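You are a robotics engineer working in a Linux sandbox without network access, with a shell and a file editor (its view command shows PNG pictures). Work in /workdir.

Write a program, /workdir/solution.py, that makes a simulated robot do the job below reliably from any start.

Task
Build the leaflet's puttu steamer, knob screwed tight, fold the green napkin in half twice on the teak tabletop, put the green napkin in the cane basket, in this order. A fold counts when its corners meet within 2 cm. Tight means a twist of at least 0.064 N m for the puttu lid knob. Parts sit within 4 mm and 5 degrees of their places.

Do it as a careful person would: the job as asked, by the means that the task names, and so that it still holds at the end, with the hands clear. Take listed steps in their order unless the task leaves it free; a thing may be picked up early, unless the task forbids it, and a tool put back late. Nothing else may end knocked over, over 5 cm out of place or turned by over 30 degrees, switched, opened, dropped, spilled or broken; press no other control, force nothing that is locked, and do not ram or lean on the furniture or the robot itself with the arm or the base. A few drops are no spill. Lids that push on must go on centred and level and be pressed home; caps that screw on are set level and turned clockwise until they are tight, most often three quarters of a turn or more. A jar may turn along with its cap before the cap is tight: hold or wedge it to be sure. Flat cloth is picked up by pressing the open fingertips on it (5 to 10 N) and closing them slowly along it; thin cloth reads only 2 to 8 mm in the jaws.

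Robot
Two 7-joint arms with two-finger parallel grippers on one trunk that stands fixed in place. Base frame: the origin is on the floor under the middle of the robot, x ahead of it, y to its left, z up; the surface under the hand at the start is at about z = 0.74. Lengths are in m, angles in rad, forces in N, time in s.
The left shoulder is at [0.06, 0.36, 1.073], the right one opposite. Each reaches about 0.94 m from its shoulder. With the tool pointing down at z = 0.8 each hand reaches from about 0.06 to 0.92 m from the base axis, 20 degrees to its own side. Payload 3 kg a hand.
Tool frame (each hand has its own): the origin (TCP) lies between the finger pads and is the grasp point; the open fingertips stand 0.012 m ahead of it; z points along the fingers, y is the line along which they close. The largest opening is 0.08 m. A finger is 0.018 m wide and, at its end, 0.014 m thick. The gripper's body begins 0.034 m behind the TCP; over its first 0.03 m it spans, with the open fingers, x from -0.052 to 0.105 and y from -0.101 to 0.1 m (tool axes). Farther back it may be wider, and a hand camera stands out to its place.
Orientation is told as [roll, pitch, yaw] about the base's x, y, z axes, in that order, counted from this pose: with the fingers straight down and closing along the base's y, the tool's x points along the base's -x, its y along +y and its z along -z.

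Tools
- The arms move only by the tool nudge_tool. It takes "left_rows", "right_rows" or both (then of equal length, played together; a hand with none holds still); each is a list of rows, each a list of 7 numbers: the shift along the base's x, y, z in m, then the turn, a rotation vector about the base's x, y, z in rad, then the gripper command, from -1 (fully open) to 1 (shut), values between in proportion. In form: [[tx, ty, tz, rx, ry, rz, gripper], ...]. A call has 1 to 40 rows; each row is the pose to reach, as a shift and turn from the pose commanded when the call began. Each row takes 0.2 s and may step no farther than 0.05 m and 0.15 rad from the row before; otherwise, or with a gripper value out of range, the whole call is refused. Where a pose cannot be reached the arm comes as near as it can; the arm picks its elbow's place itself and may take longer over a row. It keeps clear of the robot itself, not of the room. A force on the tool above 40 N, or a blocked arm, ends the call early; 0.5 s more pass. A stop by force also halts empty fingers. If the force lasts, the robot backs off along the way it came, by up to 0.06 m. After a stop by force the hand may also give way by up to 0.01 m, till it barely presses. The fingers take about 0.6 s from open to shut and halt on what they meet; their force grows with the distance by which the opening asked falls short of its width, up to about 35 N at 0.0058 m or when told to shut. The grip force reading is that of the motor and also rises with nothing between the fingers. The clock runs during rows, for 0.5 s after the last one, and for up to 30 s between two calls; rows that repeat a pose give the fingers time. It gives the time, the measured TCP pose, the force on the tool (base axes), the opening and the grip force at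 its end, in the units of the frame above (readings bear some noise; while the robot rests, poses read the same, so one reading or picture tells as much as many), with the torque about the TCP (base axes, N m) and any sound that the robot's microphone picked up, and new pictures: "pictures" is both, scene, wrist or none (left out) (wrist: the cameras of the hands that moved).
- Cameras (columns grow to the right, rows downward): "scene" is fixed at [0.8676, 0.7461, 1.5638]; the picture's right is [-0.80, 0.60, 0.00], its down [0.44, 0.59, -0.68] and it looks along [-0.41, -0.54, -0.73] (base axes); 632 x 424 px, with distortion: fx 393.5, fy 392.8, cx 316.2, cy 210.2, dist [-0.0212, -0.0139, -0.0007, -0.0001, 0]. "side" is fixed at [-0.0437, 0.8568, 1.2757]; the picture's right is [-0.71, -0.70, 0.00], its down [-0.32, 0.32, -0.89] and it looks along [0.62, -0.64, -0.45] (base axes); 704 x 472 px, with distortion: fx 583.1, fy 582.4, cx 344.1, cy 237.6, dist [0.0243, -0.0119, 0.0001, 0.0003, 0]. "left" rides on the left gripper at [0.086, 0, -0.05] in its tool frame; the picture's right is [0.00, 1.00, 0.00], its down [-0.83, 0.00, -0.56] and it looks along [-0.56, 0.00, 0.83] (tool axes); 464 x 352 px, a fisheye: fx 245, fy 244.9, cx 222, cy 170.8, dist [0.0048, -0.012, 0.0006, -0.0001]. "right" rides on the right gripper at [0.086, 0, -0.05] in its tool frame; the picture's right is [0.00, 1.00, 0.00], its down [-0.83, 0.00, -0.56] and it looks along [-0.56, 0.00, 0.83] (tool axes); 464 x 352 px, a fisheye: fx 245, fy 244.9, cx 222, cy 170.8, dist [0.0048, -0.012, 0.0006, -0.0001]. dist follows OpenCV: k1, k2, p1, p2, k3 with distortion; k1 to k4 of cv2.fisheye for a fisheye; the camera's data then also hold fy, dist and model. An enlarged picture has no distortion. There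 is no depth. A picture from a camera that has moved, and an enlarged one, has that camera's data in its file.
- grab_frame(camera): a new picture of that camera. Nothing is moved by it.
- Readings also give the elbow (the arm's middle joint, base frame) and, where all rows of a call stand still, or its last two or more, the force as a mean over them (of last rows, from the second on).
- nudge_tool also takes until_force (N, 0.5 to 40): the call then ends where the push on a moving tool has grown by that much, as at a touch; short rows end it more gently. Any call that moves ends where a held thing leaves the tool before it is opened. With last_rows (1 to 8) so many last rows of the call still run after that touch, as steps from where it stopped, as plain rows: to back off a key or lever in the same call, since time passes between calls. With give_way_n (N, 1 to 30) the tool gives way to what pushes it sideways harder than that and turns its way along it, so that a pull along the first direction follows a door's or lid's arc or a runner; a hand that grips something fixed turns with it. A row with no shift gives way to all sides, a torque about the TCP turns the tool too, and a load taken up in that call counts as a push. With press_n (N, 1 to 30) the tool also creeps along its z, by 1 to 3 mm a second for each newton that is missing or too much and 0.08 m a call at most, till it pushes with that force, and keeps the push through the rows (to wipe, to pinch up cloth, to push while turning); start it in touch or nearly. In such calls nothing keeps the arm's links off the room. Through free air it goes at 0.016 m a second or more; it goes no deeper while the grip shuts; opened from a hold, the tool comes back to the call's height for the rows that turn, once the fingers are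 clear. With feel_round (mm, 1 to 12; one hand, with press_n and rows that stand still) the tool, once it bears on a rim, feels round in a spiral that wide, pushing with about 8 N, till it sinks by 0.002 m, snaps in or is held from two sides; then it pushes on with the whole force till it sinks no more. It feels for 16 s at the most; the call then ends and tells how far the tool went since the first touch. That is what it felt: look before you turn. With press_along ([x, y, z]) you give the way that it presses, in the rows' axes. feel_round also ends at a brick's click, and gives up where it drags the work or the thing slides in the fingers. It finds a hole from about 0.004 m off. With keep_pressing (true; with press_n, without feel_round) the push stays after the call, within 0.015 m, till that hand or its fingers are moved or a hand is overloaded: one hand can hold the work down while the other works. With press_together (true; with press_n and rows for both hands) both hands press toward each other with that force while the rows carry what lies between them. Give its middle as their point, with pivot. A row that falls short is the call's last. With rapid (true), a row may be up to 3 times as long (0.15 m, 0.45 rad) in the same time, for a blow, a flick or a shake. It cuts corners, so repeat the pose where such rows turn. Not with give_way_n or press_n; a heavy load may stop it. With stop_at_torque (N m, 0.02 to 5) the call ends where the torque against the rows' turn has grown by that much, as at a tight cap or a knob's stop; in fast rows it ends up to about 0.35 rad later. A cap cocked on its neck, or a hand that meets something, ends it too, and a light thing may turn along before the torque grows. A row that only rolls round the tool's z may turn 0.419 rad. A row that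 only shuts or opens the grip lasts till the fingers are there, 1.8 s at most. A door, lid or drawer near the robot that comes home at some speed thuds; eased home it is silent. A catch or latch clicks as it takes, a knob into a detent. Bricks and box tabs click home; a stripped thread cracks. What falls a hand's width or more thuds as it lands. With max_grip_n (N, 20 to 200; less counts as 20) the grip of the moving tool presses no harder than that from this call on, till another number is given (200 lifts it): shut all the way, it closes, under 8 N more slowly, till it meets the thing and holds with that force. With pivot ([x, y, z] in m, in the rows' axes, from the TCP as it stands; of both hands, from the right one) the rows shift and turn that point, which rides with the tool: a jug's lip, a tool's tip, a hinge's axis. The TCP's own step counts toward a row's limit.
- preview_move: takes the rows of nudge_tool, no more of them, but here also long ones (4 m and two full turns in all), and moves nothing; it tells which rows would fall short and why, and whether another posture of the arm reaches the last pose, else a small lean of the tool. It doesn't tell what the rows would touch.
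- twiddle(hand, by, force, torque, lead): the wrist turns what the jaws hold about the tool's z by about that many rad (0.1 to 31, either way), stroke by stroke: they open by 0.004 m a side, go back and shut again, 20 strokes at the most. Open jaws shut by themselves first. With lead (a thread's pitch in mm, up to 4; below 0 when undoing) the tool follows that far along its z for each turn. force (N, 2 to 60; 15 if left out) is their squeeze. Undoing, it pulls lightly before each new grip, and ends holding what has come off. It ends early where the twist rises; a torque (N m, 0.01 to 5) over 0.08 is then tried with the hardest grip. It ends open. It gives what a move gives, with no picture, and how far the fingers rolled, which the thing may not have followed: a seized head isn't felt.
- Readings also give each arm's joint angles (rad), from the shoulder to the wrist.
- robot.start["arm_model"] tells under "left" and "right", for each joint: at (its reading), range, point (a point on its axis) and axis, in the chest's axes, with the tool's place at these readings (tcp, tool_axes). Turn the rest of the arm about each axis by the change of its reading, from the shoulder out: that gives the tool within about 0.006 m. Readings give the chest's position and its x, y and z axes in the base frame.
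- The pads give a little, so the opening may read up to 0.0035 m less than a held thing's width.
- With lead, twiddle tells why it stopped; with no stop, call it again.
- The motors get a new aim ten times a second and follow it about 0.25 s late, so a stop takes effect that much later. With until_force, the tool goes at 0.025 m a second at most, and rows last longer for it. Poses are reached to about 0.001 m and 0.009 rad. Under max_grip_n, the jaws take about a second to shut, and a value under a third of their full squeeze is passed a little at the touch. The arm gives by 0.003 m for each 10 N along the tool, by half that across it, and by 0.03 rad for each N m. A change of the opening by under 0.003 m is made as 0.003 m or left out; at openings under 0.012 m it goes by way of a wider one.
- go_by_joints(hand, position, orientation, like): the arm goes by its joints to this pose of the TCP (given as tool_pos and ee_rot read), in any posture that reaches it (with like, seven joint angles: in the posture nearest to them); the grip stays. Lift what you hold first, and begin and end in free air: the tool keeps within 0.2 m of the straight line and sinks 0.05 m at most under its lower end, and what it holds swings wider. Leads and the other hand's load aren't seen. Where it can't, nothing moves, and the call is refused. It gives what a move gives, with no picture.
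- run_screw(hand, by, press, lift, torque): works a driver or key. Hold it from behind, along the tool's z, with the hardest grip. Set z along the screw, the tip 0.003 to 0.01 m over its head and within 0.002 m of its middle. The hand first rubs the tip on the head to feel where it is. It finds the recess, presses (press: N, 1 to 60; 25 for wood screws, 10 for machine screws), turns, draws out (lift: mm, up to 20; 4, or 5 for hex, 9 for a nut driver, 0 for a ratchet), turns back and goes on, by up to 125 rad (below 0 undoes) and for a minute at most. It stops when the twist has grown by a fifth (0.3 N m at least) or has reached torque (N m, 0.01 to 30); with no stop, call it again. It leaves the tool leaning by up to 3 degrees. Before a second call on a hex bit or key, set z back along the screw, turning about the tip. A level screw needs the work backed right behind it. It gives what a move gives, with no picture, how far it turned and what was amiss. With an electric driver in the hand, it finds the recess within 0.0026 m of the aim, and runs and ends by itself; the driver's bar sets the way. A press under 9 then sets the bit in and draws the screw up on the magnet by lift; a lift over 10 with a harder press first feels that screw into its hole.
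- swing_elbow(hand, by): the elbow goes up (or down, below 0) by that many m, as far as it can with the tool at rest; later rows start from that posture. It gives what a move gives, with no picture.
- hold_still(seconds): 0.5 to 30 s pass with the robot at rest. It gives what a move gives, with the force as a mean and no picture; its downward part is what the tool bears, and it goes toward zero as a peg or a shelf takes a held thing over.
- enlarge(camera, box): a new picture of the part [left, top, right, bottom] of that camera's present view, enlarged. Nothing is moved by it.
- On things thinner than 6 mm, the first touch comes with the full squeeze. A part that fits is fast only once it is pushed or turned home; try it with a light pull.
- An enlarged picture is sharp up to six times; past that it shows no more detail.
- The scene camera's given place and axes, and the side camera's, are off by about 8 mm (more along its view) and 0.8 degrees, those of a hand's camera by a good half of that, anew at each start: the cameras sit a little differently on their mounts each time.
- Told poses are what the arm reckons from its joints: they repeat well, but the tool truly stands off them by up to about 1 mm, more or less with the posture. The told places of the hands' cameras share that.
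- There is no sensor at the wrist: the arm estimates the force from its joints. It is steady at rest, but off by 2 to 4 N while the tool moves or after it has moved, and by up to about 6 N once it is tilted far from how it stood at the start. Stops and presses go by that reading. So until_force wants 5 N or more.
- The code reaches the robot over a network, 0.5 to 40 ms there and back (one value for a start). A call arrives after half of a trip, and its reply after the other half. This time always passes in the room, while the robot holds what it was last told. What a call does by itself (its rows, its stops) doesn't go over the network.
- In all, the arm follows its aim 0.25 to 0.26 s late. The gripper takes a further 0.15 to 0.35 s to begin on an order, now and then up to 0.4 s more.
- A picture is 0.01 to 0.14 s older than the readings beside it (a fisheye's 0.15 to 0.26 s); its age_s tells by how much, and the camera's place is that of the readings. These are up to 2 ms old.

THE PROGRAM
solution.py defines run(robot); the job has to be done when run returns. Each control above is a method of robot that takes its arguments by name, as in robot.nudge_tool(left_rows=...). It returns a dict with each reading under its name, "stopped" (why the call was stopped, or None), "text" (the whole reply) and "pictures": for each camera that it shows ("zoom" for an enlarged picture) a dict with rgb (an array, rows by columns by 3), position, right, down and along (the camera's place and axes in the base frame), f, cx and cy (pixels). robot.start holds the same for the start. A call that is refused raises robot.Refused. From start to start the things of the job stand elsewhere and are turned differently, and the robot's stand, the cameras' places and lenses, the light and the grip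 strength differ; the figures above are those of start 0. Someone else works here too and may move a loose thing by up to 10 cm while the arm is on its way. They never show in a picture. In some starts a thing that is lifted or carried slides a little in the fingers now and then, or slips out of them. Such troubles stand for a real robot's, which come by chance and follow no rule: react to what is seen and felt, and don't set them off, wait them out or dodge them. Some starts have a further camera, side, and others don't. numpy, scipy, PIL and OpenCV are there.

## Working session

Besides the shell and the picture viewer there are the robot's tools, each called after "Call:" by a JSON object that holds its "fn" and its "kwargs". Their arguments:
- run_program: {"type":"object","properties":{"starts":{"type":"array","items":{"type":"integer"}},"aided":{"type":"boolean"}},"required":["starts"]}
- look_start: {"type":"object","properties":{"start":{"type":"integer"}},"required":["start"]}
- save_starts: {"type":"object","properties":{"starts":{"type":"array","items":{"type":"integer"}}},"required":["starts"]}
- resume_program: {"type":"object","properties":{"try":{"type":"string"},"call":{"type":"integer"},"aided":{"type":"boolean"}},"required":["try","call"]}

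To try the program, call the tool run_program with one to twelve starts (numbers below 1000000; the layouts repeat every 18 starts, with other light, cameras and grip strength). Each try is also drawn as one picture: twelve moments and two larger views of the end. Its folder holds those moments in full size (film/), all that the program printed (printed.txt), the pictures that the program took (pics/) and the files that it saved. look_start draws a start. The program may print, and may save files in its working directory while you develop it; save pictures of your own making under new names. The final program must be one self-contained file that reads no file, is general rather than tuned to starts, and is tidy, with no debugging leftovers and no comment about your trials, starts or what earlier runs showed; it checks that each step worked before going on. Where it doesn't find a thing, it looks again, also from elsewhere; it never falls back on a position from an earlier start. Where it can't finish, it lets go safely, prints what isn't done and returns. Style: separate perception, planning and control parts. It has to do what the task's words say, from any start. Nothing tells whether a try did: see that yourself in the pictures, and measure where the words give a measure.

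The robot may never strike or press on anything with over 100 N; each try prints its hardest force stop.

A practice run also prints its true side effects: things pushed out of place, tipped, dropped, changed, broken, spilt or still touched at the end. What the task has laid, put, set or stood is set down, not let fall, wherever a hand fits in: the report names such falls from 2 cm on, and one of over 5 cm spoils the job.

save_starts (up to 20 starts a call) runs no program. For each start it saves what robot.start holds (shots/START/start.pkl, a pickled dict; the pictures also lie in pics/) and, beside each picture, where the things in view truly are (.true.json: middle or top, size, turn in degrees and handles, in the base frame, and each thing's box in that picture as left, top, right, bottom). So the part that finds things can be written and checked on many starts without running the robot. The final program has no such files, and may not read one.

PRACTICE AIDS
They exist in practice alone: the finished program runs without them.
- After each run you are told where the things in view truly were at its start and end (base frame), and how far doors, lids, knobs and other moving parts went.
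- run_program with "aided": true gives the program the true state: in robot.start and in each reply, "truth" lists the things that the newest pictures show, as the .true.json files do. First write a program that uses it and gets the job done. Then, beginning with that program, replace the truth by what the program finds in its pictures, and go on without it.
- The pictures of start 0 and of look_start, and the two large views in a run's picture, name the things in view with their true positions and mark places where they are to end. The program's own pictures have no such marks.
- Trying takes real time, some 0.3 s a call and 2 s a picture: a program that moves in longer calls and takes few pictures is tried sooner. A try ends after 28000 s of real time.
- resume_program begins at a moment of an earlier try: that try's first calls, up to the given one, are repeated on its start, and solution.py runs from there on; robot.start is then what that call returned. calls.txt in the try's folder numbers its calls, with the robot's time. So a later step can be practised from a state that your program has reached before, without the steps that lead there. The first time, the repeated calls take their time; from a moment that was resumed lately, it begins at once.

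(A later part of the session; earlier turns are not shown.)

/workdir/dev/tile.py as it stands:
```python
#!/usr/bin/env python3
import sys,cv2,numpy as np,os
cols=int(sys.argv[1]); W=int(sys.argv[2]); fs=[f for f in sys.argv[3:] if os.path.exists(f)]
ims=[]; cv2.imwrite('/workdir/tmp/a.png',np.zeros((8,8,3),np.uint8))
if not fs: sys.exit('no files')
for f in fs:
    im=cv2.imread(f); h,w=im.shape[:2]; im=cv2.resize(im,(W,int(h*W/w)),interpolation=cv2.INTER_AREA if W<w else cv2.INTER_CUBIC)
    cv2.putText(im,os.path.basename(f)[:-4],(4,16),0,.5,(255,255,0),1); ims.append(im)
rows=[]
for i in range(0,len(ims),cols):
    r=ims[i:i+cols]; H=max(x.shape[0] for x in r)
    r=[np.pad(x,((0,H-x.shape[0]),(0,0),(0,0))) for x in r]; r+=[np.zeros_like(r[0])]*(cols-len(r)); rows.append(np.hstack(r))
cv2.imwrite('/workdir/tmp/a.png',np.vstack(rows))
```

```bash
cd /workdir; cat tmp/cl_short.py tmp/c_common.py tmp/e_c4.py; echo ------; cat dev/exp.sh dev/v.sh; echo -----; cat tmp/a_common.py tmp/e_f1.py
```

```text
def short_survey(P):
    R=P.room; o=P.overlook()
    V=P.look_round(R.board @ (BOARD.corners * (1.15, 1.5, 1)), 0.02, (0.42, 0.38, 0.46), (1.2, 1.35, 1.05), 3)
    board=fit({BOARD:R.board},[o]+V,(.012,.008,.005,.003,.002,.0015),mount=P.mount)[BOARD]
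    vars(R).update(vars(find_room(o)), board=board, napkin=rough_napkin(o)); R.parts={S:tpose(S) for S in PARTS}
    log('mount',P.mount.error*1000,'front',R.front)
def move_pot(P):
    g=P.rig; R=P.room; L='left'; site=building_site(P.space()); S=P.space([POT]); pot=R.parts[POT]
    ys=ALL_ROUND; a=[Pose(pot.p+UP*.091,pointing_down(y)) for y in ys]; b=[Pose(site+UP*.091,pointing_down(y)) for y in ys]
    ea,eb=S.ease(L,a,.05)[0],S.ease(L,b,.05)[0]; i=np.argmax(np.minimum(ea,eb))
    g.jaws([L],.01); P.travel(L,a[i].raised(.06)); g.move(L,a[i],speed=.08); g.jaws([L],.03,.04,.05,.08)
    g.move(L,a[i].raised(.15)); g.move(L,b[i].raised(.15)); g.move(L,b[i].raised(.015)); g.follow({L:[b[i].raised(-.015)]},until_force=6)
    g.jaws([L],.015); g.move(L,b[i].raised(.12)); g.jaws([L],.08)
    R.parts[POT]=Pose(site,np.eye(3))
def print(*a): log('PRINT',*a); builtins.print(*a)
KEEP=[False]
def seed(P): return int(os.getcwd().split('start')[-1])
SH={'n':0}
def corners(): return np.array(TRUTH['green napkin']['own_corners'])
def snap(g):
    g.call('grab_frame',camera='scene'); return corners()
mm=lambda x:np.round(1000*np.asarray(x)).astype(int).tolist()
def wrist(g,name,hands=HANDS,box=(110,90,340,350)):
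    for h in hands: cv2.imwrite(name+h[0]+'.png',g.call('enlarge',camera=h,box=list(box))['pictures']['zoom']['rgb'][:,:,::-1])
def spread(c): return sorted(mm([norm(c[i]-c[j]) for i,j in itertools.combinations(range(4),2)]))
_look=Folder.look
def look(F):
    KEEP[0]=False; N=_look(F); SH['n']+=1; name=SH['name']='n%02d'%SH['n']; SH['N']=N; SH['view']=F.view; keep(name,F.view); extra=''
    c=corners() if 'green napkin' in TRUTH else None
    if N.is_folded(0) and c is not None:
        S=Sheet(N); ideal=S.place(SQUARE*HALF); k=[int(np.argmin(norm(c-p))) for p in ideal]
        extra='sheet '+' '.join('%d:s%.0f/d%.0f/z%.0f'%(k[i],1000*s,1000*norm(level(c[k[i]]-ideal[i])),1000*(c[k[i],2]-F.room.floor(c[k[i]]))-1) for i,s in sorted(enumerate(S.shortfall(SQUARE*HALF)),key=lambda e:k[e[0]]))+' hems %s'%mm(S.gaps[:,1:-1].max(axis=1))
    elif F.folds and c is not None: extra='d %s z %s'%(spread(c),mm(c[:,2]-.741))
    cv2.imwrite(name+'.png',draw_nap(N,F.view,TRUTH))
    if F.folds: zoom_at(F.rig,name+'_s',N.middle,.24 if len(F.folds)<2 else .14)
    log('LOOK',name,'%.2f'%N.share,'f%d'%len(F.folds),int(N.is_folded(len(F.folds))),mm(bounding_rectangle(N.outline)[1]),extra,'#%d'%F.rig.ncall,'t%.0f'%F.rig.readings['time'],'real %.0f'%(time.time()-T0)); return N
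Folder.look=look
_co=Folder.carry_out
def carry_out(F,C):
    name=SH['name']; H=C.hang; im=draw_nap(SH['N'],SH['view'],TRUTH,list(H.points)); D=lambda q:np.degrees(heading(q.R[:,0]))
    kind='turn' if isinstance(C,Turnover) else 'stow' if H.pinned else 'fold' if H.length<.2 else 'one' if not H.span else 'thru' if H.slack>.041 else 'hem'
    kind+='P'*C.lay.plough+'F'*H.flipped
    log(' PLAN',kind,'span %.3f'%H.span,'%.0f>%.0f'%(D(H.edge),D(C.lay.end)),mm(C.lay.end.p[:2]-[F.room.front,0]),'run %.2f'%C.lay.run,'rake %.2f'%H.rake,H.splays or '',''.join(h[0] for h in C.sides))
    cv2.putText(im,'%s %.0f>%.0f'%(kind,D(H.edge),D(C.lay.end)),(90,im.shape[0]-8),0,.8,(255,255,255),2); cv2.imwrite(name+'.png',im)
    _co(F,C)
Folder.carry_out=carry_out
_stroke=Folder.stroke
def stroke(F,lines):
    im=draw_nap(SH['N'],SH['view'],TRUTH); I=lambda p:tuple(np.round(SH['N'].plan.cells(np.array(p))).astype(int)); ok=[]
    for l in lines:
        s=plan_stroke(F.pilot.space(),l,'left'); ok.append(s[0][0] if s else '-'); cv2.arrowedLine(im,I(l[0]),I(l[1]),(255,255,0) if s else (0,0,255),1)
    cv2.imwrite(SH['name']+'.png',im); log(' STROKE',''.join(ok)); _stroke(F,lines)
Folder.stroke=stroke
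_taut=Folder.draw_taut
def taut(s,c):
    r=_taut(s,c); log('  taut %.3f -> %.3f'%(c.hang.span,r)); return r
Folder.draw_taut=taut
_pinch=Folder.pinch
def pinch(s,c):
    try: _pinch(s,c)
    finally: log('  pinch',[s.rig.width(h) for h in c.sides],'z',[round(1000*float(s.rig.pose(h).p[2]-c.picks[h].p[2]),1) for h in c.sides],'#%d'%s.rig.ncall)
Folder.pinch=pinch
_brush=Folder.brush_out
def brush(s,hands,ahead):
    p=s.rig.pose(hands[0]).p; _brush(s,hands,ahead); log('  brush %.3f open %.3f'%((s.rig.pose(hands[0]).p-p)@ahead,s.rig.opening[hands[0]]))
Folder.brush_out=brush
_share=cloth_share
def cloth_share(v,p):
    r=_share(v,p); log('  covered %.2f'%r); return r
@guarded
def run(P):
    short_survey(P); move_pot(P); F=Folder(P)
    for i in range(24):
        if time.time()-T0>(1750 if not F.folds else 2200): break
        try:
            if F.advance(): log('STOWED',spread(corners())); return
        except StepFailed as e: print(e)
    F.look()
------
#!/bin/bash
# solution.py = all sources + debug helpers + experiment from stdin
cd /workdir; cat src/*.py dev/dbg.py - > solution.py; python3 -m py_compile solution.py
#!/bin/bash
# dev/v.sh RUN starts... : compact log
r=$1; shift
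for s in "$@"; do echo "== $s"; grep -vE "pinch \[|taut|^mount|changed by as much|^end" runs/${r}_start$s/log.txt | sed -E 's/ real [0-9]*//; s/nudge_tool//; s/ t=[0-9.]*//; s/ #[0-9]+ t[0-9]+$//; s/ run [0-9.]+//; s/ rake 0.00//; s/span //; s/  lr$//; s/stopped in row [0-9]+ \((.)[a-z]* hand\): the force on the tool passed its limit.*/40N\1/; s/(.)[a-z]* hand out of reach.*: the arm ([a-z ]*).*/OOR\1 \2/; s/, /,/g; s/LOOK //; s/sheet //; s/PLAN //; s/ open 0.040//; s/covered /cv/; s/PRINT /!/' | awk '{ if ($1 ~ /^n[0-9][0-9]$/) printf "\n%s", $0; else {$1=$1; printf " | %s", $0}}' | cut -c1-230; echo; done
-----
def tcheck(tag,S,q):
    t=TRUTH.get(NAMES[S])
    if t and q is not None: log('  ',tag,S.name,'err',np.round(1000*(q@vec(.0245*(S is CUP),0,S.height/2)-t['centre']),1),'tilt %.0f/%d'%(np.degrees(angle_between(q.axis,UP)),t['tilt']),'true',t['centre'],t['yaw'])
    else: log('  ',tag,S.name,'NONE',t and t['centre'])
CNT=[0]; KEEP=[True]
_lr=Pilot.look
def _lk(P,*a,**k):
    v=_lr(P,*a,**k); CNT[0]+=1
    if KEEP[0]: keep('v%02d'%CNT[0],v)
    return v
Pilot.look=_lk
_insp=Pilot.inspect
def inspect(P,S,q):
    n=CNT[0]; r=_insp(P,S,q); tcheck('inspect v%d-%d #%d t%s'%(n+1,CNT[0],P.rig.ncall,P.rig.readings['time']),S,r); return r
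Pilot.inspect=inspect
_low=Builder.lower
def lower(B,goal):
    h=_low(B,goal); log('   lower',B.grip.part.name,'h %.1f'%(1000*h),'dxy',np.round(1000*(B.tool.p-goal.p)[:2],1),'w',B.rig.width('left'),'F',B.rig.force('left')); tcheck('held',B.grip.part,B.room.parts[B.grip.part]); return h
Builder.lower=lower
_cl=Builder.close
def close(B,g):
    try: _cl(B,g)
    finally: log('   close',g.part.name,'pitch %.1f'%g.pitch,B.rig.width('left'),g.width)
Builder.close=close
_add=Builder.add
def add(B,S):
    _add(B,S); B.pilot.glance(LOOKER); log('ADDED',S.name,'#%d'%B.rig.ncall,'t',B.rig.readings['time'],'real %.0f'%(time.time()-T0),'foot',B.foot); tlog('on',*[x for x in B.stack+[S] if NAMES[x] in TRUTH])
Builder.add=add
_sc=Builder.screw
def screw(B,a,n):
    z=B.tool.p[2]; y=[TRUTH[NAMES[S]]['yaw'] for S in (KNOB,LID,CUP)]; _sc(B,a,n); log('   screw %.1f sunk %.1f'%(n,1000*(z-B.tool.p[2])),'yaws',y,[TRUTH[NAMES[S]]['yaw'] for S in (KNOB,LID,CUP)],'T',B.rig.readings['left_wrist_torque'])
Builder.screw=screw
def print(*a): log('PRINT',*a); builtins.print(*a)
@guarded
def run(P):
    import traceback
    KEEP[0]=False
    P.survey(); log('mount',P.mount.error*1000,'front',P.room.front)
    for S in PARTS: tcheck('survey',S,P.room.parts.get(S))
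    B=Builder(P)
    try: B.build(); log('BUILT t',P.rig.readings['time'],'#%d'%P.rig.ncall)
    except Exception: log(traceback.format_exc())
    F=Folder(P); F.fold_and_stow(); log('STOWED',dists()[1])
```

```bash
cd /workdir; cat tmp/d3.py; python3 tmp/d3.py 056; cat dev/dbg.py | head -90; cat dev/lib.py
```

```text
exec(open('/workdir/dev/lib.py').read())
import re
run=sys.argv[1]
for d in sorted(glob.glob(f'/workdir/runs/{run}_start*')):
    L=open(d+'/log.txt').read().split('\n'); n=None
    for l in L:
        if l.startswith('LOOK'): n=int(l.split()[1][1:])
        m=re.match(r' PLAN (fold|turn) span (\S+) (\S+)>(\S+) \[(\S+), (\S+)\]',l)
        if m and os.path.exists(f'{d}/n{n+1:02d}.vw'):
            T0,T=(vload(f'{d}/n{k:02d}.vw').truth for k in (n,n+1)); X0=T['teak tabletopT']['top'][0]-.39
            F=frame(vec(X0+int(m[5])/1000,int(m[6])/1000,TABLE+.001),np.radians(float(m[4]))); c=F.inverse()@np.array(T['green napkin']['own_corners']); c0=np.array(T0['green napkin']['own_corners'])
            lead=(c0-c0.mean(0))@vec(np.cos(np.radians(float(m[3]))),np.sin(np.radians(float(m[3]))),0)>0
            if m[1]=='turn' and np.ptp(c[:,0])>.25: continue
            o=np.lexsort((lead,np.sign(c[:,1]))) if m[1]=='fold' else np.argsort(lead)
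            print(d[-3:],n,m[1],' '.join('%d%s(%d,%d,%d)'%(i,('BT' if m[1]=='turn' else 'TB')[int(lead[i])],*np.round(1000*c[i])) for i in o))
180 4 fold 3T(-151,-168,1) 2B(-146,-167,0) 0T(-147,182,0) 1B(-145,181,0)
180 5 turn 2B(-54,104,0) 3B(-50,111,0) 0T(-50,100,16) 1T(-23,88,27)
181 8 fold 0T(-143,-173,7) 1B(-160,-163,0) 3T(-147,180,0) 2B(-141,193,0)
183 6 fold 1T(-147,-179,0) 2B(-141,-184,0) 0T(-146,171,4) 3B(-141,168,0)
183 8 turn 1B(-71,95,0) 2B(-64,92,0) 0T(-50,90,11) 3T(58,-33,8)
184 6 fold 2T(-147,-172,13) 1B(-129,-161,0) 3T(-159,178,8) 0B(-158,177,0)
184 8 turn 0B(-42,-84,0) 3B(-46,-90,0) 1T(-44,-79,18) 2T(-41,-97,8)
186 12 fold 0T(-157,-165,9) 1B(-132,-175,2) 3T(-140,175,22) 2B(-143,182,0)
186 13 turn 2B(-51,-95,0) 3B(-51,-97,14) 0T(-29,-95,7) 1T(98,47,29)
189 8 fold 1T(-142,-157,0) 2B(-141,-172,0) 0T(-144,185,1) 3B(-139,180,0)
189 10 turn 0B(-46,-95,0) 3B(-50,-86,0) 1T(-34,-90,18) 2T(-40,-82,6)
193 12 fold 1T(-121,-165,12) 0B(-139,-186,0) 2T(-142,163,18) 3B(-122,138,0)
194 4 fold 1T(-149,-178,5) 2B(-144,-183,0) 0T(-145,172,1) 3B(-142,172,0)
194 6 turn 0B(-46,-97,0) 3B(-47,-94,0) 1T(-39,-80,3) 2T(-28,-84,16)
import builtins, pickle, time, json, os, sys, traceback
_trace=open('trace.txt','w')
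np.set_printoptions(precision=4,suppress=True,linewidth=170)
_log=open('log.txt','w'); T0=time.time()
def log(*a): builtins.print(*a,file=_log,flush=True)
TRUTH={}
_call=Rig.call
def _note(r):
    for t in r.get('truth') or []: TRUTH[t['name']+('T' if 'top' in t else '')]=t
def call(s,control,**k):
    r=_call(s,control,**k); _note(r); s.ncall=getattr(s,'ncall',0)+1
    odd=[l for l in r['text'].split('\n') if not l.startswith(('time','left_','right_','chest','left joints allow','right joints allow','taken','stops so far')) and 'cx and cy' not in l]
    if odd: log('  #%d t=%s'%(s.ncall,s.readings['time']),control,' | '.join(odd)[:400])
    R=s.readings; hs=[h for h in HANDS if h+'_rows' in k or k.get('hand')==h] or ['left']
    builtins.print('#%d t=%s %s'%(s.ncall,R['time'],control),sys._getframe(1).f_code.co_name,'<'.join(f.name for f in traceback.extract_stack()[-7:-2][::-1]),{a:(len(b) if a.endswith('rows') else b) for a,b in k.items() if a not in('like','position','orientation','box')},*['%s p %s r %s w %s gf %s F %s T %s'%(h[0],R[h+'_tool_pos'],R[h+'_ee_rot'],R[h+'_grip_width'],R[h+'_grasp_force'],R[h+'_wrist_force'],R[h+'_wrist_torque']) for h in hs],r['stopped'] or '',file=_trace,flush=True)
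    return r
Rig.call=call
def state(g,h,tag=''):
    r=g.readings; log(tag,h,'#%d'%g.ncall,'t',r['time'],'real %.0f'%(time.time()-T0),'p',g.pose(h).p,'rot',r[h+'_ee_rot'],'F',g.force(h),'w',g.width(h),'gf',r[h+'_grasp_force'],'q',np.round(g.joints(h),2))
def keep(name,v):
    v=pickle.loads(pickle.dumps({k:(x.p,x.R) if isinstance(x,Pose) else x for k,x in vars(v).items() if k not in('raw_colours','hidden','mount')}|{'error':v.mount.error,'cast':v.mount.cast,'truth':dict(TRUTH)}))
    pickle.dump(v,open(name+'.vw','wb'))
def _project(c,P):
    A=np.array([c['right'],c['down'],c['along']]); q=(np.array(P)-c['position'])@A.T
    return np.stack([c['cx']+c['f']*q[:,0]/q[:,2],c['cy']+c['f']*q[:,1]/q[:,2]],1)
_cams={}
def zoom_at(g,name,P,rad,cam='scene'):
    if cam not in _cams: _cams[cam]=g.robot.start['pictures'].get(cam) or g.call('grab_frame',camera=cam)['pictures'][cam]
    c=_cams[cam]; H,W=c['rgb'].shape[:2]; u=_project(c,np.array([P]))[0]; k=c['f']*rad/norm(np.array(P)-c['position'])
    try: p=g.call('enlarge',camera=cam,box=[int(x) for x in (max(0,u[0]-k),max(0,u[1]-k),min(W,u[0]+k),min(H,u[1]+k))])['pictures']['zoom']; cv2.imwrite(name+'.png',p['rgb'][:,:,::-1])
    except StepFailed: pass
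def guarded(f):
    def run(robot):
        import traceback
        P=Pilot(robot); P.rig.ncall=0; _note(robot.start)
        try: f(P)
        except Exception: log(traceback.format_exc())
        log('end t %s real %.0f'%(P.rig.readings['time'],time.time()-T0))
    return run
NAMES={POT:'puttu pot',NOZZLE:'steam nozzle',CUP:'puttu cup',SIEVE:'sieve disc',LID:'puttu cup lid',KNOB:'puttu lid knob'}
def tpose(S):
    t=TRUTH[NAMES[S]]; R=turn(UP*np.radians(t['yaw'])); c=np.array(t['centre'])
    return Pose(c-R@[.0245 if S is CUP else 0,0,S.height/2],R)
def tlog(tag,*Ss):
    for S in Ss:
        t=TRUTH[NAMES[S]]; log(' ',tag,S.name,'foot',tpose(S).p,'yaw',t['yaw'],'tilt',t['tilt'])
def cd(tag):
    if 'green napkin' not in TRUTH: return
    c=np.array(TRUTH['green napkin']['own_corners']); log(tag,'dist',{f'{i}{j}':round(1000*norm(c[i]-c[j])) for i,j in itertools.combinations(range(4),2)},c.tolist())
    return c
def draw_nap(N,view,truth=None,marks=()):
    P=N.plan; im=sample(view.rgb,view.project(P.grid))[:,:,::-1].copy(); I=lambda p:tuple(np.round(P.cells(np.array(p))).astype(int))
    for p,h in zip(N.outline,N.hem):
        cv2.circle(im,I(p),1,(255,80,0) if h>.3 else (0,0,0),-1)
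    for t in N.tips:
        if t.likeness>.3: cv2.putText(im,'%.2f'%t.likeness,I(t.p-.025*t.inward-[0,.02,0]),0,.7,(0,255,255),2)

    if truth and 'green napkin' in truth:
      for i,c in enumerate(truth['green napkin']['own_corners']): cv2.circle(im,I(c),4,(0,0,255),-1); cv2.putText(im,'%d:%d'%(i,round(c[2]*1000-741)),I(np.array(c)+[.022,.004,0]),0,.6,(80,80,255),2)
    for m in marks: cv2.drawMarker(im,I(m),(255,255,0),0,22,2)
    cv2.putText(im,'%.2f'%N.share,(5,im.shape[0]-8),0,.8,(255,255,255),2)
    return im[::-1,::-1] if 0 else im
def restore(P,s):
    g=P.rig; R=P.room; D=SAVED[s]; TRUTH.update({k:v for k,v in D['truth'].items() if k not in TRUTH})
    P.mount.cast=np.array(D['cast']); P.mount.error=np.array(D['error'])
    t=TRUTH['teak tabletopT']['top']; R.front=t[0]-.39; R.ends=(t[1]-.7775,t[1]+.7775)
    def fp(n,off): t=TRUTH[n]; return frame(at_height(t['centre'],TABLE),np.radians(t['yaw']+off))
    R.board=fp('yellow prep board',90); R.basket=fp('cane basket',90); R.leaflet=fp('puttu steamer leaflet',90)@frame(vec(-.0965,0,0),0)
    R.parts={S:tpose(S) for S in PARTS if NAMES[S] in TRUTH}; c=np.array(TRUTH['green napkin']['corners']+TRUTH['green napkin']['own_corners']); R.napkin=c*[1,1,0]+[0,0,TABLE]
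def closeup(P,name,p,d=.2,el=.5,r=.06,yaws=ALL_ROUND):
    try: v=P.look(np.array([p]),r,(d,d+.04),(el,el+.15,el+.3),yaws); cv2.imwrite(name+'.png',v.rgb[:,:,::-1])
    except StepFailed as e: log('closeup',name,e)
import glob,os,pickle,json,time,sys
exec(''.join(open(f).read() for f in sorted(glob.glob('/workdir/src/*.py'))))
np.set_printoptions(precision=4,suppress=True,linewidth=170)
def start(s): return pickle.load(open(f'/workdir/shots/{s}/start.pkl','rb'))
class FakeRobot:
    Refused=Exception
    def __init__(s,n): s.start=start(n)
def load(f,mount=None):
    p=pickle.load(open(f,'rb')); v=View(p,Pose(*p['tool']),p.get('opening',.08),mount or Mount()); v.truth={t['name']+('T' if 'top' in t else ''):t for t in p.get('truth') or []}; return v
NAMES={POT:'puttu pot',NOZZLE:'steam nozzle',CUP:'puttu cup',SIEVE:'sieve disc',LID:'puttu cup lid',KNOB:'puttu lid knob'}
def middle(part,pose): return pose@vec(.0245*(part is CUP),0,part.height/2)
def draw(v,poses,k=2):
    im=cv2.resize(v.rgb[:,:,::-1],None,fx=k,fy=k,interpolation=cv2.INTER_CUBIC)
    for m,q in poses.items():
        e=Edges(m,q,v,.001)
        for u,a in zip(v.project(q@e.points),e.agreement): cv2.circle(im,tuple(np.round((u+.5)*k-.5).astype(int)),1,(0,int(255*a),int(255*(1-a))),-1)
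    return im
def vload(f):
    d=pickle.load(open(f,'rb')); v=View.__new__(View); v.mount=Mount(d.pop('error'),d.pop('cast'))
    for k,x in d.items(): setattr(v,k,Pose(*x) if k in('told','tool') else x)
    v.told=Pose(v.tool@CAMERA_MOUNT,v.told.R)
    return v
```

```bash
cd /workdir; cat src/10_camera.py; sed -n 1,140p src/24_room.py
```

```text
# ---------------------------------------------------------------------------
# Perception: cameras
# ---------------------------------------------------------------------------

BRIGHTNESS, WARMTH, YELLOWNESS = range(3)
TEAK = vec(0.0, 0.76, -0.02)
LEAST_WARMTH = 0.45
CAMERA_MOUNT = vec(0.086, 0.0, -0.05)
CAMERA_SLANT = np.radians(34.2)


@dataclass
class Mount:
    """What is known of a hand camera: its shift and turn off the told place, in its own axes, and its colour cast."""
    error: np.ndarray = field(default_factory=lambda: np.zeros(6))
    cast: np.ndarray = field(default_factory=lambda: np.zeros(3))


class View:
    """One picture with its camera; `tool` is the pose of the hand that carries the camera."""

    def __init__(self, picture, tool, opening, mount):
        self.rgb = picture["rgb"]
        self.size = np.array(self.rgb.shape[1::-1])
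        self.focal = vec(picture["f"], picture.get("fy", picture["f"]))
        self.centre = vec(picture["cx"], picture["cy"])
        self.fisheye = picture["dist"] if picture.get("model") == "fisheye" else None
        axes = np.array([picture["right"], picture["down"], picture["along"]]).T
        self.told = Pose(tool @ CAMERA_MOUNT, Rotation.from_matrix(axes).as_matrix())
        self.tool, self.opening, self.mount = tool, opening, mount

    def camera(self, error=None):
        error = self.mount.error if error is None else error
        return self.told @ Pose(error[:3], turn(error[3:]))

    def project(self, points, error=None):
        camera = self.camera(error)
        local = (np.asarray(points) - camera.p) @ camera.R
        flat = local[..., :2] / np.maximum(local[..., 2:], 1e-3)
        if self.fisheye is not None:
            radius = norm(flat)[..., None] + 1e-12
            angle = np.arctan(radius)
            flat = flat / radius * angle * np.polyval([*self.fisheye[::-1], 1.0], angle ** 2)
        return self.centre + self.focal * flat

    def pixels_per_metre(self, points):
        return self.focal[0] / norm(points - self.told.p)

    def raw_colours(self):
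        red, green, blue = cv2.split(np.log(cv2.GaussianBlur(self.rgb.astype(np.float32), (0, 0), 0.8) + 4))
        return cv2.merge([green, red - blue, 2 * green - red - blue])

    @property
    def colours(self):
        """Brightness, warmth and yellowness of each pixel, on a logarithmic scale."""
        return self.raw_colours - self.mount.cast.astype(np.float32)

    def hidden(self):
        """A mask of the border and of what the gripper hides."""
        mask = np.pad(np.zeros(self.size[::-1] - 4, np.uint8), 2, constant_values=255)
        hiding = [*hand_boxes(self.opening)[:4] + [[-0.0015], [0.0015]], [(-0.03, -0.102, -0.07), (0.028, 0.102, -0.034)]]
        for box in hiding:
            corners = self.tool @ np.array(list(itertools.product(*np.transpose(box))))
            cv2.fillConvexPoly(mask, cv2.convexHull(self.project(corners).clip(-9999, 9999).astype(np.int32)), 255)
        return mask | cv2.morphologyEx((self.rgb.max(axis=2) == 0).astype(np.uint8), cv2.MORPH_OPEN, np.ones((9, 9), np.uint8))

    def sees(self, pixels):
        return sample(self.hidden, pixels) == 0


def sample(image, pixels):
    """The image's values at the pixels, interpolated."""
    flat = np.asarray(pixels, dtype=np.float32).reshape(-1, 2).clip(-9999, 9999)
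    padded = np.pad(flat, ((0, 1024 - len(flat) % 1024), (0, 0))).reshape(-1, 1024, 2)
    values = cv2.remap(image, padded, None, cv2.INTER_LINEAR, borderMode=cv2.BORDER_REPLICATE)
    return values.reshape(-1, *image.shape[2:])[:len(flat)].reshape(*pixels.shape[:-1], *image.shape[2:])


class Plan:
    """A picture laid on a level plane and seen from above; rows run along x, columns along y."""

    def __init__(self, view, low, high, height, step=0.001):
        self.low, self.step, self.height = np.array(low[:2]), step, height
        x, y = np.meshgrid(np.arange(low[0], high[0], step), np.arange(low[1], high[1], step), indexing="ij")
        self.grid = np.dstack([x, y, np.full_like(x, height)])
        pixels = view.project(self.grid)
        self.seen = view.sees(pixels)
        self.brightness, self.warmth, self.yellowness = cv2.split(sample(view.colours, pixels))

    def points(self, cells):
        """The places of cells given as (column, row)."""
        cells = np.reshape(cells, (-1, 2))
        return np.c_[self.low + cells[:, ::-1] * self.step, np.full(len(cells), self.height)]

    def cells(self, points):
        return ((points[..., :2] - self.low) / self.step)[..., ::-1]

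    def at(self, image, points):
        return ndimage.map_coordinates(image, np.moveaxis(self.cells(points)[..., ::-1], -1, 0), order=0)

    def morph(self, mask, operation, diameter):
        disc = cv2.getStructuringElement(cv2.MORPH_ELLIPSE, (int(diameter / self.step) | 1,) * 2)
        return cv2.morphologyEx(mask.astype(np.uint8), operation, disc) > 0

    def outline(self, mask):
        return self.points(max(cv2.findContours(mask.astype(np.uint8), cv2.RETR_EXTERNAL, cv2.CHAIN_APPROX_NONE)[0], key=len))


def largest_patch(mask):
    labels, _ = ndimage.label(mask)
    return ndimage.binary_fill_holes(labels == 1 + np.argmax(np.bincount(labels.ravel(), minlength=2)[1:]))


def bounding_rectangle(points):
    """The pose (x along the longer side, away from the robot) and the sides of the least rectangle round level points."""
    middle, sides, degrees = cv2.minAreaRect((1000 * points[:, :2]).astype(np.float32))
    yaw = np.radians(degrees + 90 * (sides[0] < sides[1]))
    return Pose(at_height(np.array(middle) / 1000, points[0, 2]), turn(UP * wrap(2 * yaw) / 2)), np.sort(sides)[::-1] / 1000


# ---------------------------------------------------------------------------
# Perception: the table and what stands on it
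# ---------------------------------------------------------------------------

@dataclass
class Room:
    """The table's front edge (x), its ends (y), and where the things on it are. Walls rise at its back and its right end."""
    front: float = 0.24
    ends: tuple = (-0.56, 1.0)
    board: Pose = None
    basket: Pose = None
    leaflet: Pose = None
    napkin: np.ndarray = field(default_factory=lambda: np.empty((0, 3)))
    parts: dict = field(default_factory=dict)

    def on_board(self, points, margin=0.0):
        return np.zeros(points.shape[:-1], bool) if self.board is None else BOARD.covers(self.board.inverse() @ points, margin)

    def in_basket(self, points, margin=0.0):
        return np.zeros(points.shape[:-1], bool) if self.basket is None else BASKET.covers(self.basket.inverse() @ points, margin)

    def floor(self, points):
        """The height of what a thing would stand on."""
        return TABLE + BOARD.size[2] * self.on_board(points) + BASKET_FLOOR * self.in_basket(points)

    def near_board_edge(self, point, distance):
        return bool(self.on_board(point, distance) and not self.on_board(point, -distance))

    def rise(self, point):
        return point[2] - self.floor(point)

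    def to_walls(self, points):
        """The distance to the nearest of the walls and the shelf."""
        x, y, z = np.moveaxis(points, -1, 0)
        return np.min([self.front + TABLE_DEPTH - x, y - self.ends[0], np.maximum(self.front + SHELF_SETBACK - x, SHELF_UNDERSIDE - z)], axis=0)

    def leaflet_points(self):
        x, y = (grid.ravel() for grid in np.meshgrid(np.linspace(0, 1, 45), np.linspace(-0.5, 0.5, 36)))
        return self.leaflet @ np.c_[LEAFLET_DEPTH * x, LEAFLET_WIDTH * y, LEAFLET_HEIGHT * (1 - np.abs(2 * x - 1))]

    def obstacles(self, without=()):
        """Points on everything that stands up from the table."""
        clouds = [pose @ part.surface for part, pose in self.parts.items() if part not in without] + [np.empty((0, 3))]
        if self.basket is not None:
            clouds.append(self.basket @ subdivided(BASKET.corners, 0.006)[0])
        if self.leaflet is not None:
            clouds.append(self.leaflet_points())
        return np.concatenate(clouds)

    def is_open_table(self, points, margin=0.0):
        """Whether the points lie over the table and before the leaflet."""
        inside = (points[..., 0] > self.front + margin) & (points[..., 1] > self.ends[0] + margin) & (points[..., 1] < self.ends[1] - margin)
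        if self.leaflet is None:
            return inside
        local = self.leaflet.inverse() @ points
        return inside & ((local[..., 0] < -margin) | (np.abs(local[..., 1]) > LEAFLET_WIDTH / 2 + margin))


def colour_cast(view):
    """How far the camera shows the teak, which fills most of the picture, off its true colour."""
    colours = view.raw_colours[(view.hidden == 0) & (view.raw_colours[..., WARMTH] > LEAST_WARMTH)]
    return (np.median(colours, axis=0) - TEAK) * (0, 1, 1)


def whole_table(view, height=TABLE):
    return Plan(view, (0.1, -1.0), (1.1, 1.1), height, 0.002)


def find_slab(slab, view, least, most):
    """The pose of the board or the basket: the patch of warm colour with a yellowness between least and most."""
    plan = whole_table(view, TABLE + slab.size[2])
    yellowness = cv2.GaussianBlur(plan.yellowness, (0, 0), 1.5)
    mask = plan.seen & (plan.warmth > LEAST_WARMTH) & (least < yellowness) & (yellowness < most)
    mask = largest_patch(plan.morph(plan.morph(mask, cv2.MORPH_OPEN, 0.014), cv2.MORPH_CLOSE, 0.02))
    if mask.sum() * plan.step ** 2 < 0.35 * slab.size[0] * slab.size[1]:
        raise StepFailed(f"the {slab.name} is not in sight")
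    pose = bounding_rectangle(plan.outline(mask))[0]
    return fit({slab: Pose(at_height(pose.p, TABLE), pose.R)}, [view], (0.03, 0.02, 0.012, 0.008, 0.005))[slab]


def find_board(view):
    return find_slab(BOARD, view, 0.34, 2.0)


def find_basket(view):
    return find_slab(BASKET, view, 0.09, 0.34)


def find_leaflet(plan, front, ends):
    """The middle of the leaflet's front foot, with x toward its back."""
    x, y = plan.grid[..., 0], plan.grid[..., 1]
    pale = plan.seen & (plan.warmth < LEAST_WARMTH) & (plan.yellowness < 0.2)
    pale &= (x > front + 0.3) & (x < front + 0.7) & (y > ends[0]) & (y < ends[1] - 0.02)
    mask = largest_patch(plan.morph(pale, cv2.MORPH_OPEN, 0.03))
    if mask.sum() * plan.step ** 2 < 0.012:
        return None
    hull = cv2.convexHull((1000 * plan.outline(mask)[:, :2]).astype(np.float32))
    corners = np.pad(cv2.approxPolyDP(hull, 8, True)[:, 0] / 1000, ((0, 0), (0, 1)), constant_values=TABLE)
    feet = [(a, b) for a, b in zip(corners, np.roll(corners, 1, axis=0)) if unit(b - a)[1] > 0.9]
    if not feet:
        return None
    first, last = max(feet, key=lambda foot: norm(foot[1] - foot[0]))
    foot = Pose(first, turn(UP * (heading(last - first) - np.pi / 2)))
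    local = foot.inverse() @ plan.grid[plan.morph(pale, cv2.MORPH_OPEN, 0.006) & plan.morph(mask, cv2.MORPH_DILATE, 0.06)]
    ends = local[local[:, 0] < 0.012, 1]
    inner_end = ends.min() + LEAFLET_WIDTH / 2 if abs(first[1]) < abs(last[1]) else ends.max() - LEAFLET_WIDTH / 2
    return Pose(foot @ vec(0, inner_end, 0), foot.R)


def find_room(view):
    plan = whole_table(view)
    top = largest_patch(plan.morph(plan.seen & (plan.warmth > 0.8 * LEAST_WARMTH), cv2.MORPH_OPEN, 0.01))
    if top.mean() < 0.1:
        raise StepFailed("the table is not in sight")
    columns = top.sum(axis=0) * plan.step > 0.1
    front = plan.low[0] + plan.step * np.percentile(top.argmax(axis=0)[columns], 30)
    ends = tuple(plan.grid[0, columns, 1][[0, -1]])
    return Room(front, ends, find_board(view), find_basket(view), find_leaflet(plan, front, ends))


# ---------------------------------------------------------------------------
# Perception: finding the steamer's parts
# ---------------------------------------------------------------------------

GOOD_MATCH, LEAST_MATCH = 0.5, 0.33


def greyness(view, known):
    """How grey each pixel is, as against the warm wood and board; half of it where one of the known point clouds shows."""
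    weight = np.ones(view.rgb.shape[:2], np.float32)
    for points in known:
        cv2.fillConvexPoly(weight, cv2.convexHull(view.project(points).clip(-9999, 9999).astype(np.int32)), 0.5)
    return weight * np.clip((LEAST_WARMTH + 0.1 - view.colours[..., WARMTH]) / 0.2, 0, 1) * (view.colours[..., YELLOWNESS] < 0.25)


class Shades:
    """Tells how grey places look in some views."""

    def __init__(self, views, room, others):
        known = [at @ part.body.surface for part, at in others if room.rise(at.p) < 0.05]
```

```bash
cd /workdir; python3 dev/tile.py 6 300 runs/056_start180/n06.png runs/056_start183/n09.png runs/056_start184/n09.png runs/056_start186/n14.png runs/056_start189/n11.png runs/056_start194/n07.png runs/056_start180/n06_s.png runs/056_start183/n09_s.png runs/056_start184/n09_s.png runs/056_start186/n14_s.png runs/056_start189/n11_s.png runs/056_start194/n07_s.png; grep -B3 -A1 "force on the tool" runs/056_start*/log.txt | grep -E "PLAN|force on" | cut -c1-200 | sed 's/runs.056_start//; s/log.txt//; s/: the force on the tool passed.*//' | head -60
```

```text
180/:  #23 t=48.3 nudge_tool stopped in row 1 (left hand): the force on the tool changed by as much as was asked; the commanded pose now lies on the row's line, as far along as th
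180/- PLAN hem span 0.247 143>172 [144, 14] run 0.43 rake 0.00  lr
180/:  #64 t=134.0 nudge_tool stopped in row 5 (left hand): the force on the tool changed by as much as was asked; the commanded pose now lies on the row's line, as far along as t
180/- PLAN turn span 0.143 165>166 [389, 28] run 0.02 rake 0.00 (0.15, 0.0) lr
180/:  #140 t=275.6 nudge_tool stopped in row 3 (left hand)
181/:  #22 t=48.3 nudge_tool stopped in row 1 (left hand): the force on the tool changed by as much as was asked; the commanded pose now lies on the row's line, as far along as th
181/- PLAN thruP span 0.170 -6>-8 [431, 111] run 0.49 rake 0.00  lr
181/:  #42 t=90.7 nudge_tool stopped in row 16 (left hand): the force on the tool changed by as much as was asked; the commanded pose now lies on the row's line, as far along as t
181/- PLAN hem span 0.222 -134>180 [68, 173] run 0.43 rake 0.00  lr
181/:  #65 t=144.6 nudge_tool stopped in row 4 (left hand): the force on the tool changed by as much as was asked; the commanded pose now lies on the row's line, as far along as t
181/- PLAN turn span 0.137 175>180 [314, 228] run 0.06 rake 0.25 (0.15, 0.0) lr
181/:  #214 t=426.8 nudge_tool stopped in row 3 (left hand)
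181/- PLAN turn span 0.139 177>179 [324, 231] run 0.04 rake 0.25 (0.15, 0.0) lr
181/:  #235 t=451.8 nudge_tool stopped in row 3 (left hand)
181/- PLAN turn span 0.140 177>177 [322, 230] run 0.04 rake 0.25 (0.15, 0.0) lr
181/:  #259 t=479.7 nudge_tool stopped in row 4 (left hand)
181/- PLAN thru span 0.255 -105>158 [140, 257] run 0.43 rake 0.00  lr
181/:  #283 t=539.1 nudge_tool stopped in row 10 (left hand): the force on the tool changed by as much as was asked; the commanded pose now lies on the row's line, as far along as
181/- PLAN thru span 0.282 168>165 [133, 217] run 0.43 rake 0.00  lr
181/:  #308 t=584.4 nudge_tool stopped in row 6 (left hand): the force on the tool changed by as much as was asked; the commanded pose now lies on the row's line, as far along as 
181/- PLAN hem span 0.218 165>165 [133, 237] run 0.43 rake 0.00  lr
181/:  #332 t=633.9 nudge_tool stopped in row 4 (right hand): the force on the tool changed by as much as was asked; the commanded pose now lies on the row's line, as far along as
182/:  #23 t=50.3 nudge_tool stopped in row 1 (left hand): the force on the tool changed by as much as was asked; the commanded pose now lies on the row's line, as far along as th
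183/:  #23 t=50.5 nudge_tool stopped in row 1 (left hand): the force on the tool changed by as much as was asked; the commanded pose now lies on the row's line, as far along as th
183/- PLAN thruP span 0.219 -34>0 [462, 68] run 0.49 rake 0.00  lr
183/:  #42 t=91.0 nudge_tool stopped in row 8 (right hand): the force on the tool changed by as much as was asked; the commanded pose now lies on the row's line, as far along as t
183/- PLAN hem span 0.200 132>180 [172, 48] run 0.43 rake 0.00  lr
183/:  #64 t=145.2 nudge_tool stopped in row 6 (left hand): the force on the tool changed by as much as was asked; the commanded pose now lies on the row's line, as far along as t
183/- PLAN thru span 0.172 -170>180 [188, 69] run 0.43 rake 0.00  lr
183/:  #254 t=501.0 nudge_tool stopped in row 8 (right hand): the force on the tool changed by as much as was asked; the commanded pose now lies on the row's line, as far along as
183/- PLAN hem span 0.192 47>7 [386, 70] run 0.43 rake 0.00  lr
183/:  #277 t=547.9 nudge_tool stopped in row 3 (left hand): the force on the tool changed by as much as was asked; the commanded pose now lies on the row's line, as far along as 
183/- PLAN hemP span 0.232 -85>0 [462, 49] run 0.49 rake 0.00  lr
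183/:  #298 t=594.5 nudge_tool stopped in row 2 (right hand): the force on the tool changed by as much as was asked; the commanded pose now lies on the row's line, as far along as
184/:  #23 t=47.8 nudge_tool stopped in row 1 (left hand): the force on the tool changed by as much as was asked; the commanded pose now lies on the row's line, as far along as th
184/- PLAN thru span 0.206 -159>172 [159, 72] run 0.43 rake 0.00  lr
184/:  #38 t=85.4 nudge_tool stopped in row 18 (left hand): the force on the tool changed by as much as was asked; the commanded pose now lies on the row's line, as far along as t
184/- PLAN hemP span 0.251 -55>-8 [371, 9] run 0.43 rake 0.00  lr
184/:  #64 t=137.1 nudge_tool stopped in row 3 (right hand): the force on the tool changed by as much as was asked; the commanded pose now lies on the row's line, as far along as 
184/- PLAN hemPF span 0.252 -5>-15 [397, 27] run 0.48 rake -0.25  lr
184/:  #110 t=212.6 nudge_tool stopped in row 2 (right hand)
184/- PLAN fold span 0.321 76>75 [271, 127] run 0.27 rake 0.00  lr
184/:  #157 t=301.5 nudge_tool stopped in row 1 (left hand)
184/:  #159 t=303.5 nudge_tool stopped in row 1 (left hand)
184/:  #161 t=312.1 nudge_tool stopped in row 5 (left hand)
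184/- PLAN turn span 0.144 167>167 [399, 41] run 0.00 rake 0.00 (0.15, 0.0) lr
184/:  #184 t=349.6 nudge_tool stopped in row 3 (left hand)
184/- PLAN stow span 0.147 169>-167 [123, -294] run 0.21 rake 0.00 (0.3, 0.2) lr
184/:  #248 t=442.3 nudge_tool stopped in row 7 (left hand)
184/- PLAN stow span 0.143 171>103 [176, -211] run 0.21 rake 0.00 (0.15, 0.0) lr
184/:  #272 t=477.0 nudge_tool stopped in row 3 (left hand)
184/- PLAN stow span 0.139 168>103 [176, -211] run 0.21 rake 0.00 (0.15, 0.0) lr
184/:  #295 t=507.2 nudge_tool stopped in row 3 (left hand)
184/- PLAN stow span 0.142 165>103 [176, -210] run 0.21 rake 0.00 (0.15, 0.0) lr
184/:  #318 t=536.2 nudge_tool stopped in row 4 (left hand)
184/- PLAN stow span 0.144 167>103 [176, -211] run 0.21 rake 0.00 (0.15, 0.0) lr
184/:  #342 t=570.0 nudge_tool stopped in row 5 (left hand)
186/:  #23 t=59.8 nudge_tool stopped in row 1 (left hand): the force on the tool changed by as much as was asked; the commanded pose now lies on the row's line, as far along as th
186/- PLAN thru span 0.167 -169>165 [133, 37] run 0.43 rake 0.00  lr
186/:  #40 t=98.5 nudge_tool stopped in row 11 (left hand): the force on the tool changed by as much as was asked; the commanded pose now lies on the row's line, as far along as t
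```

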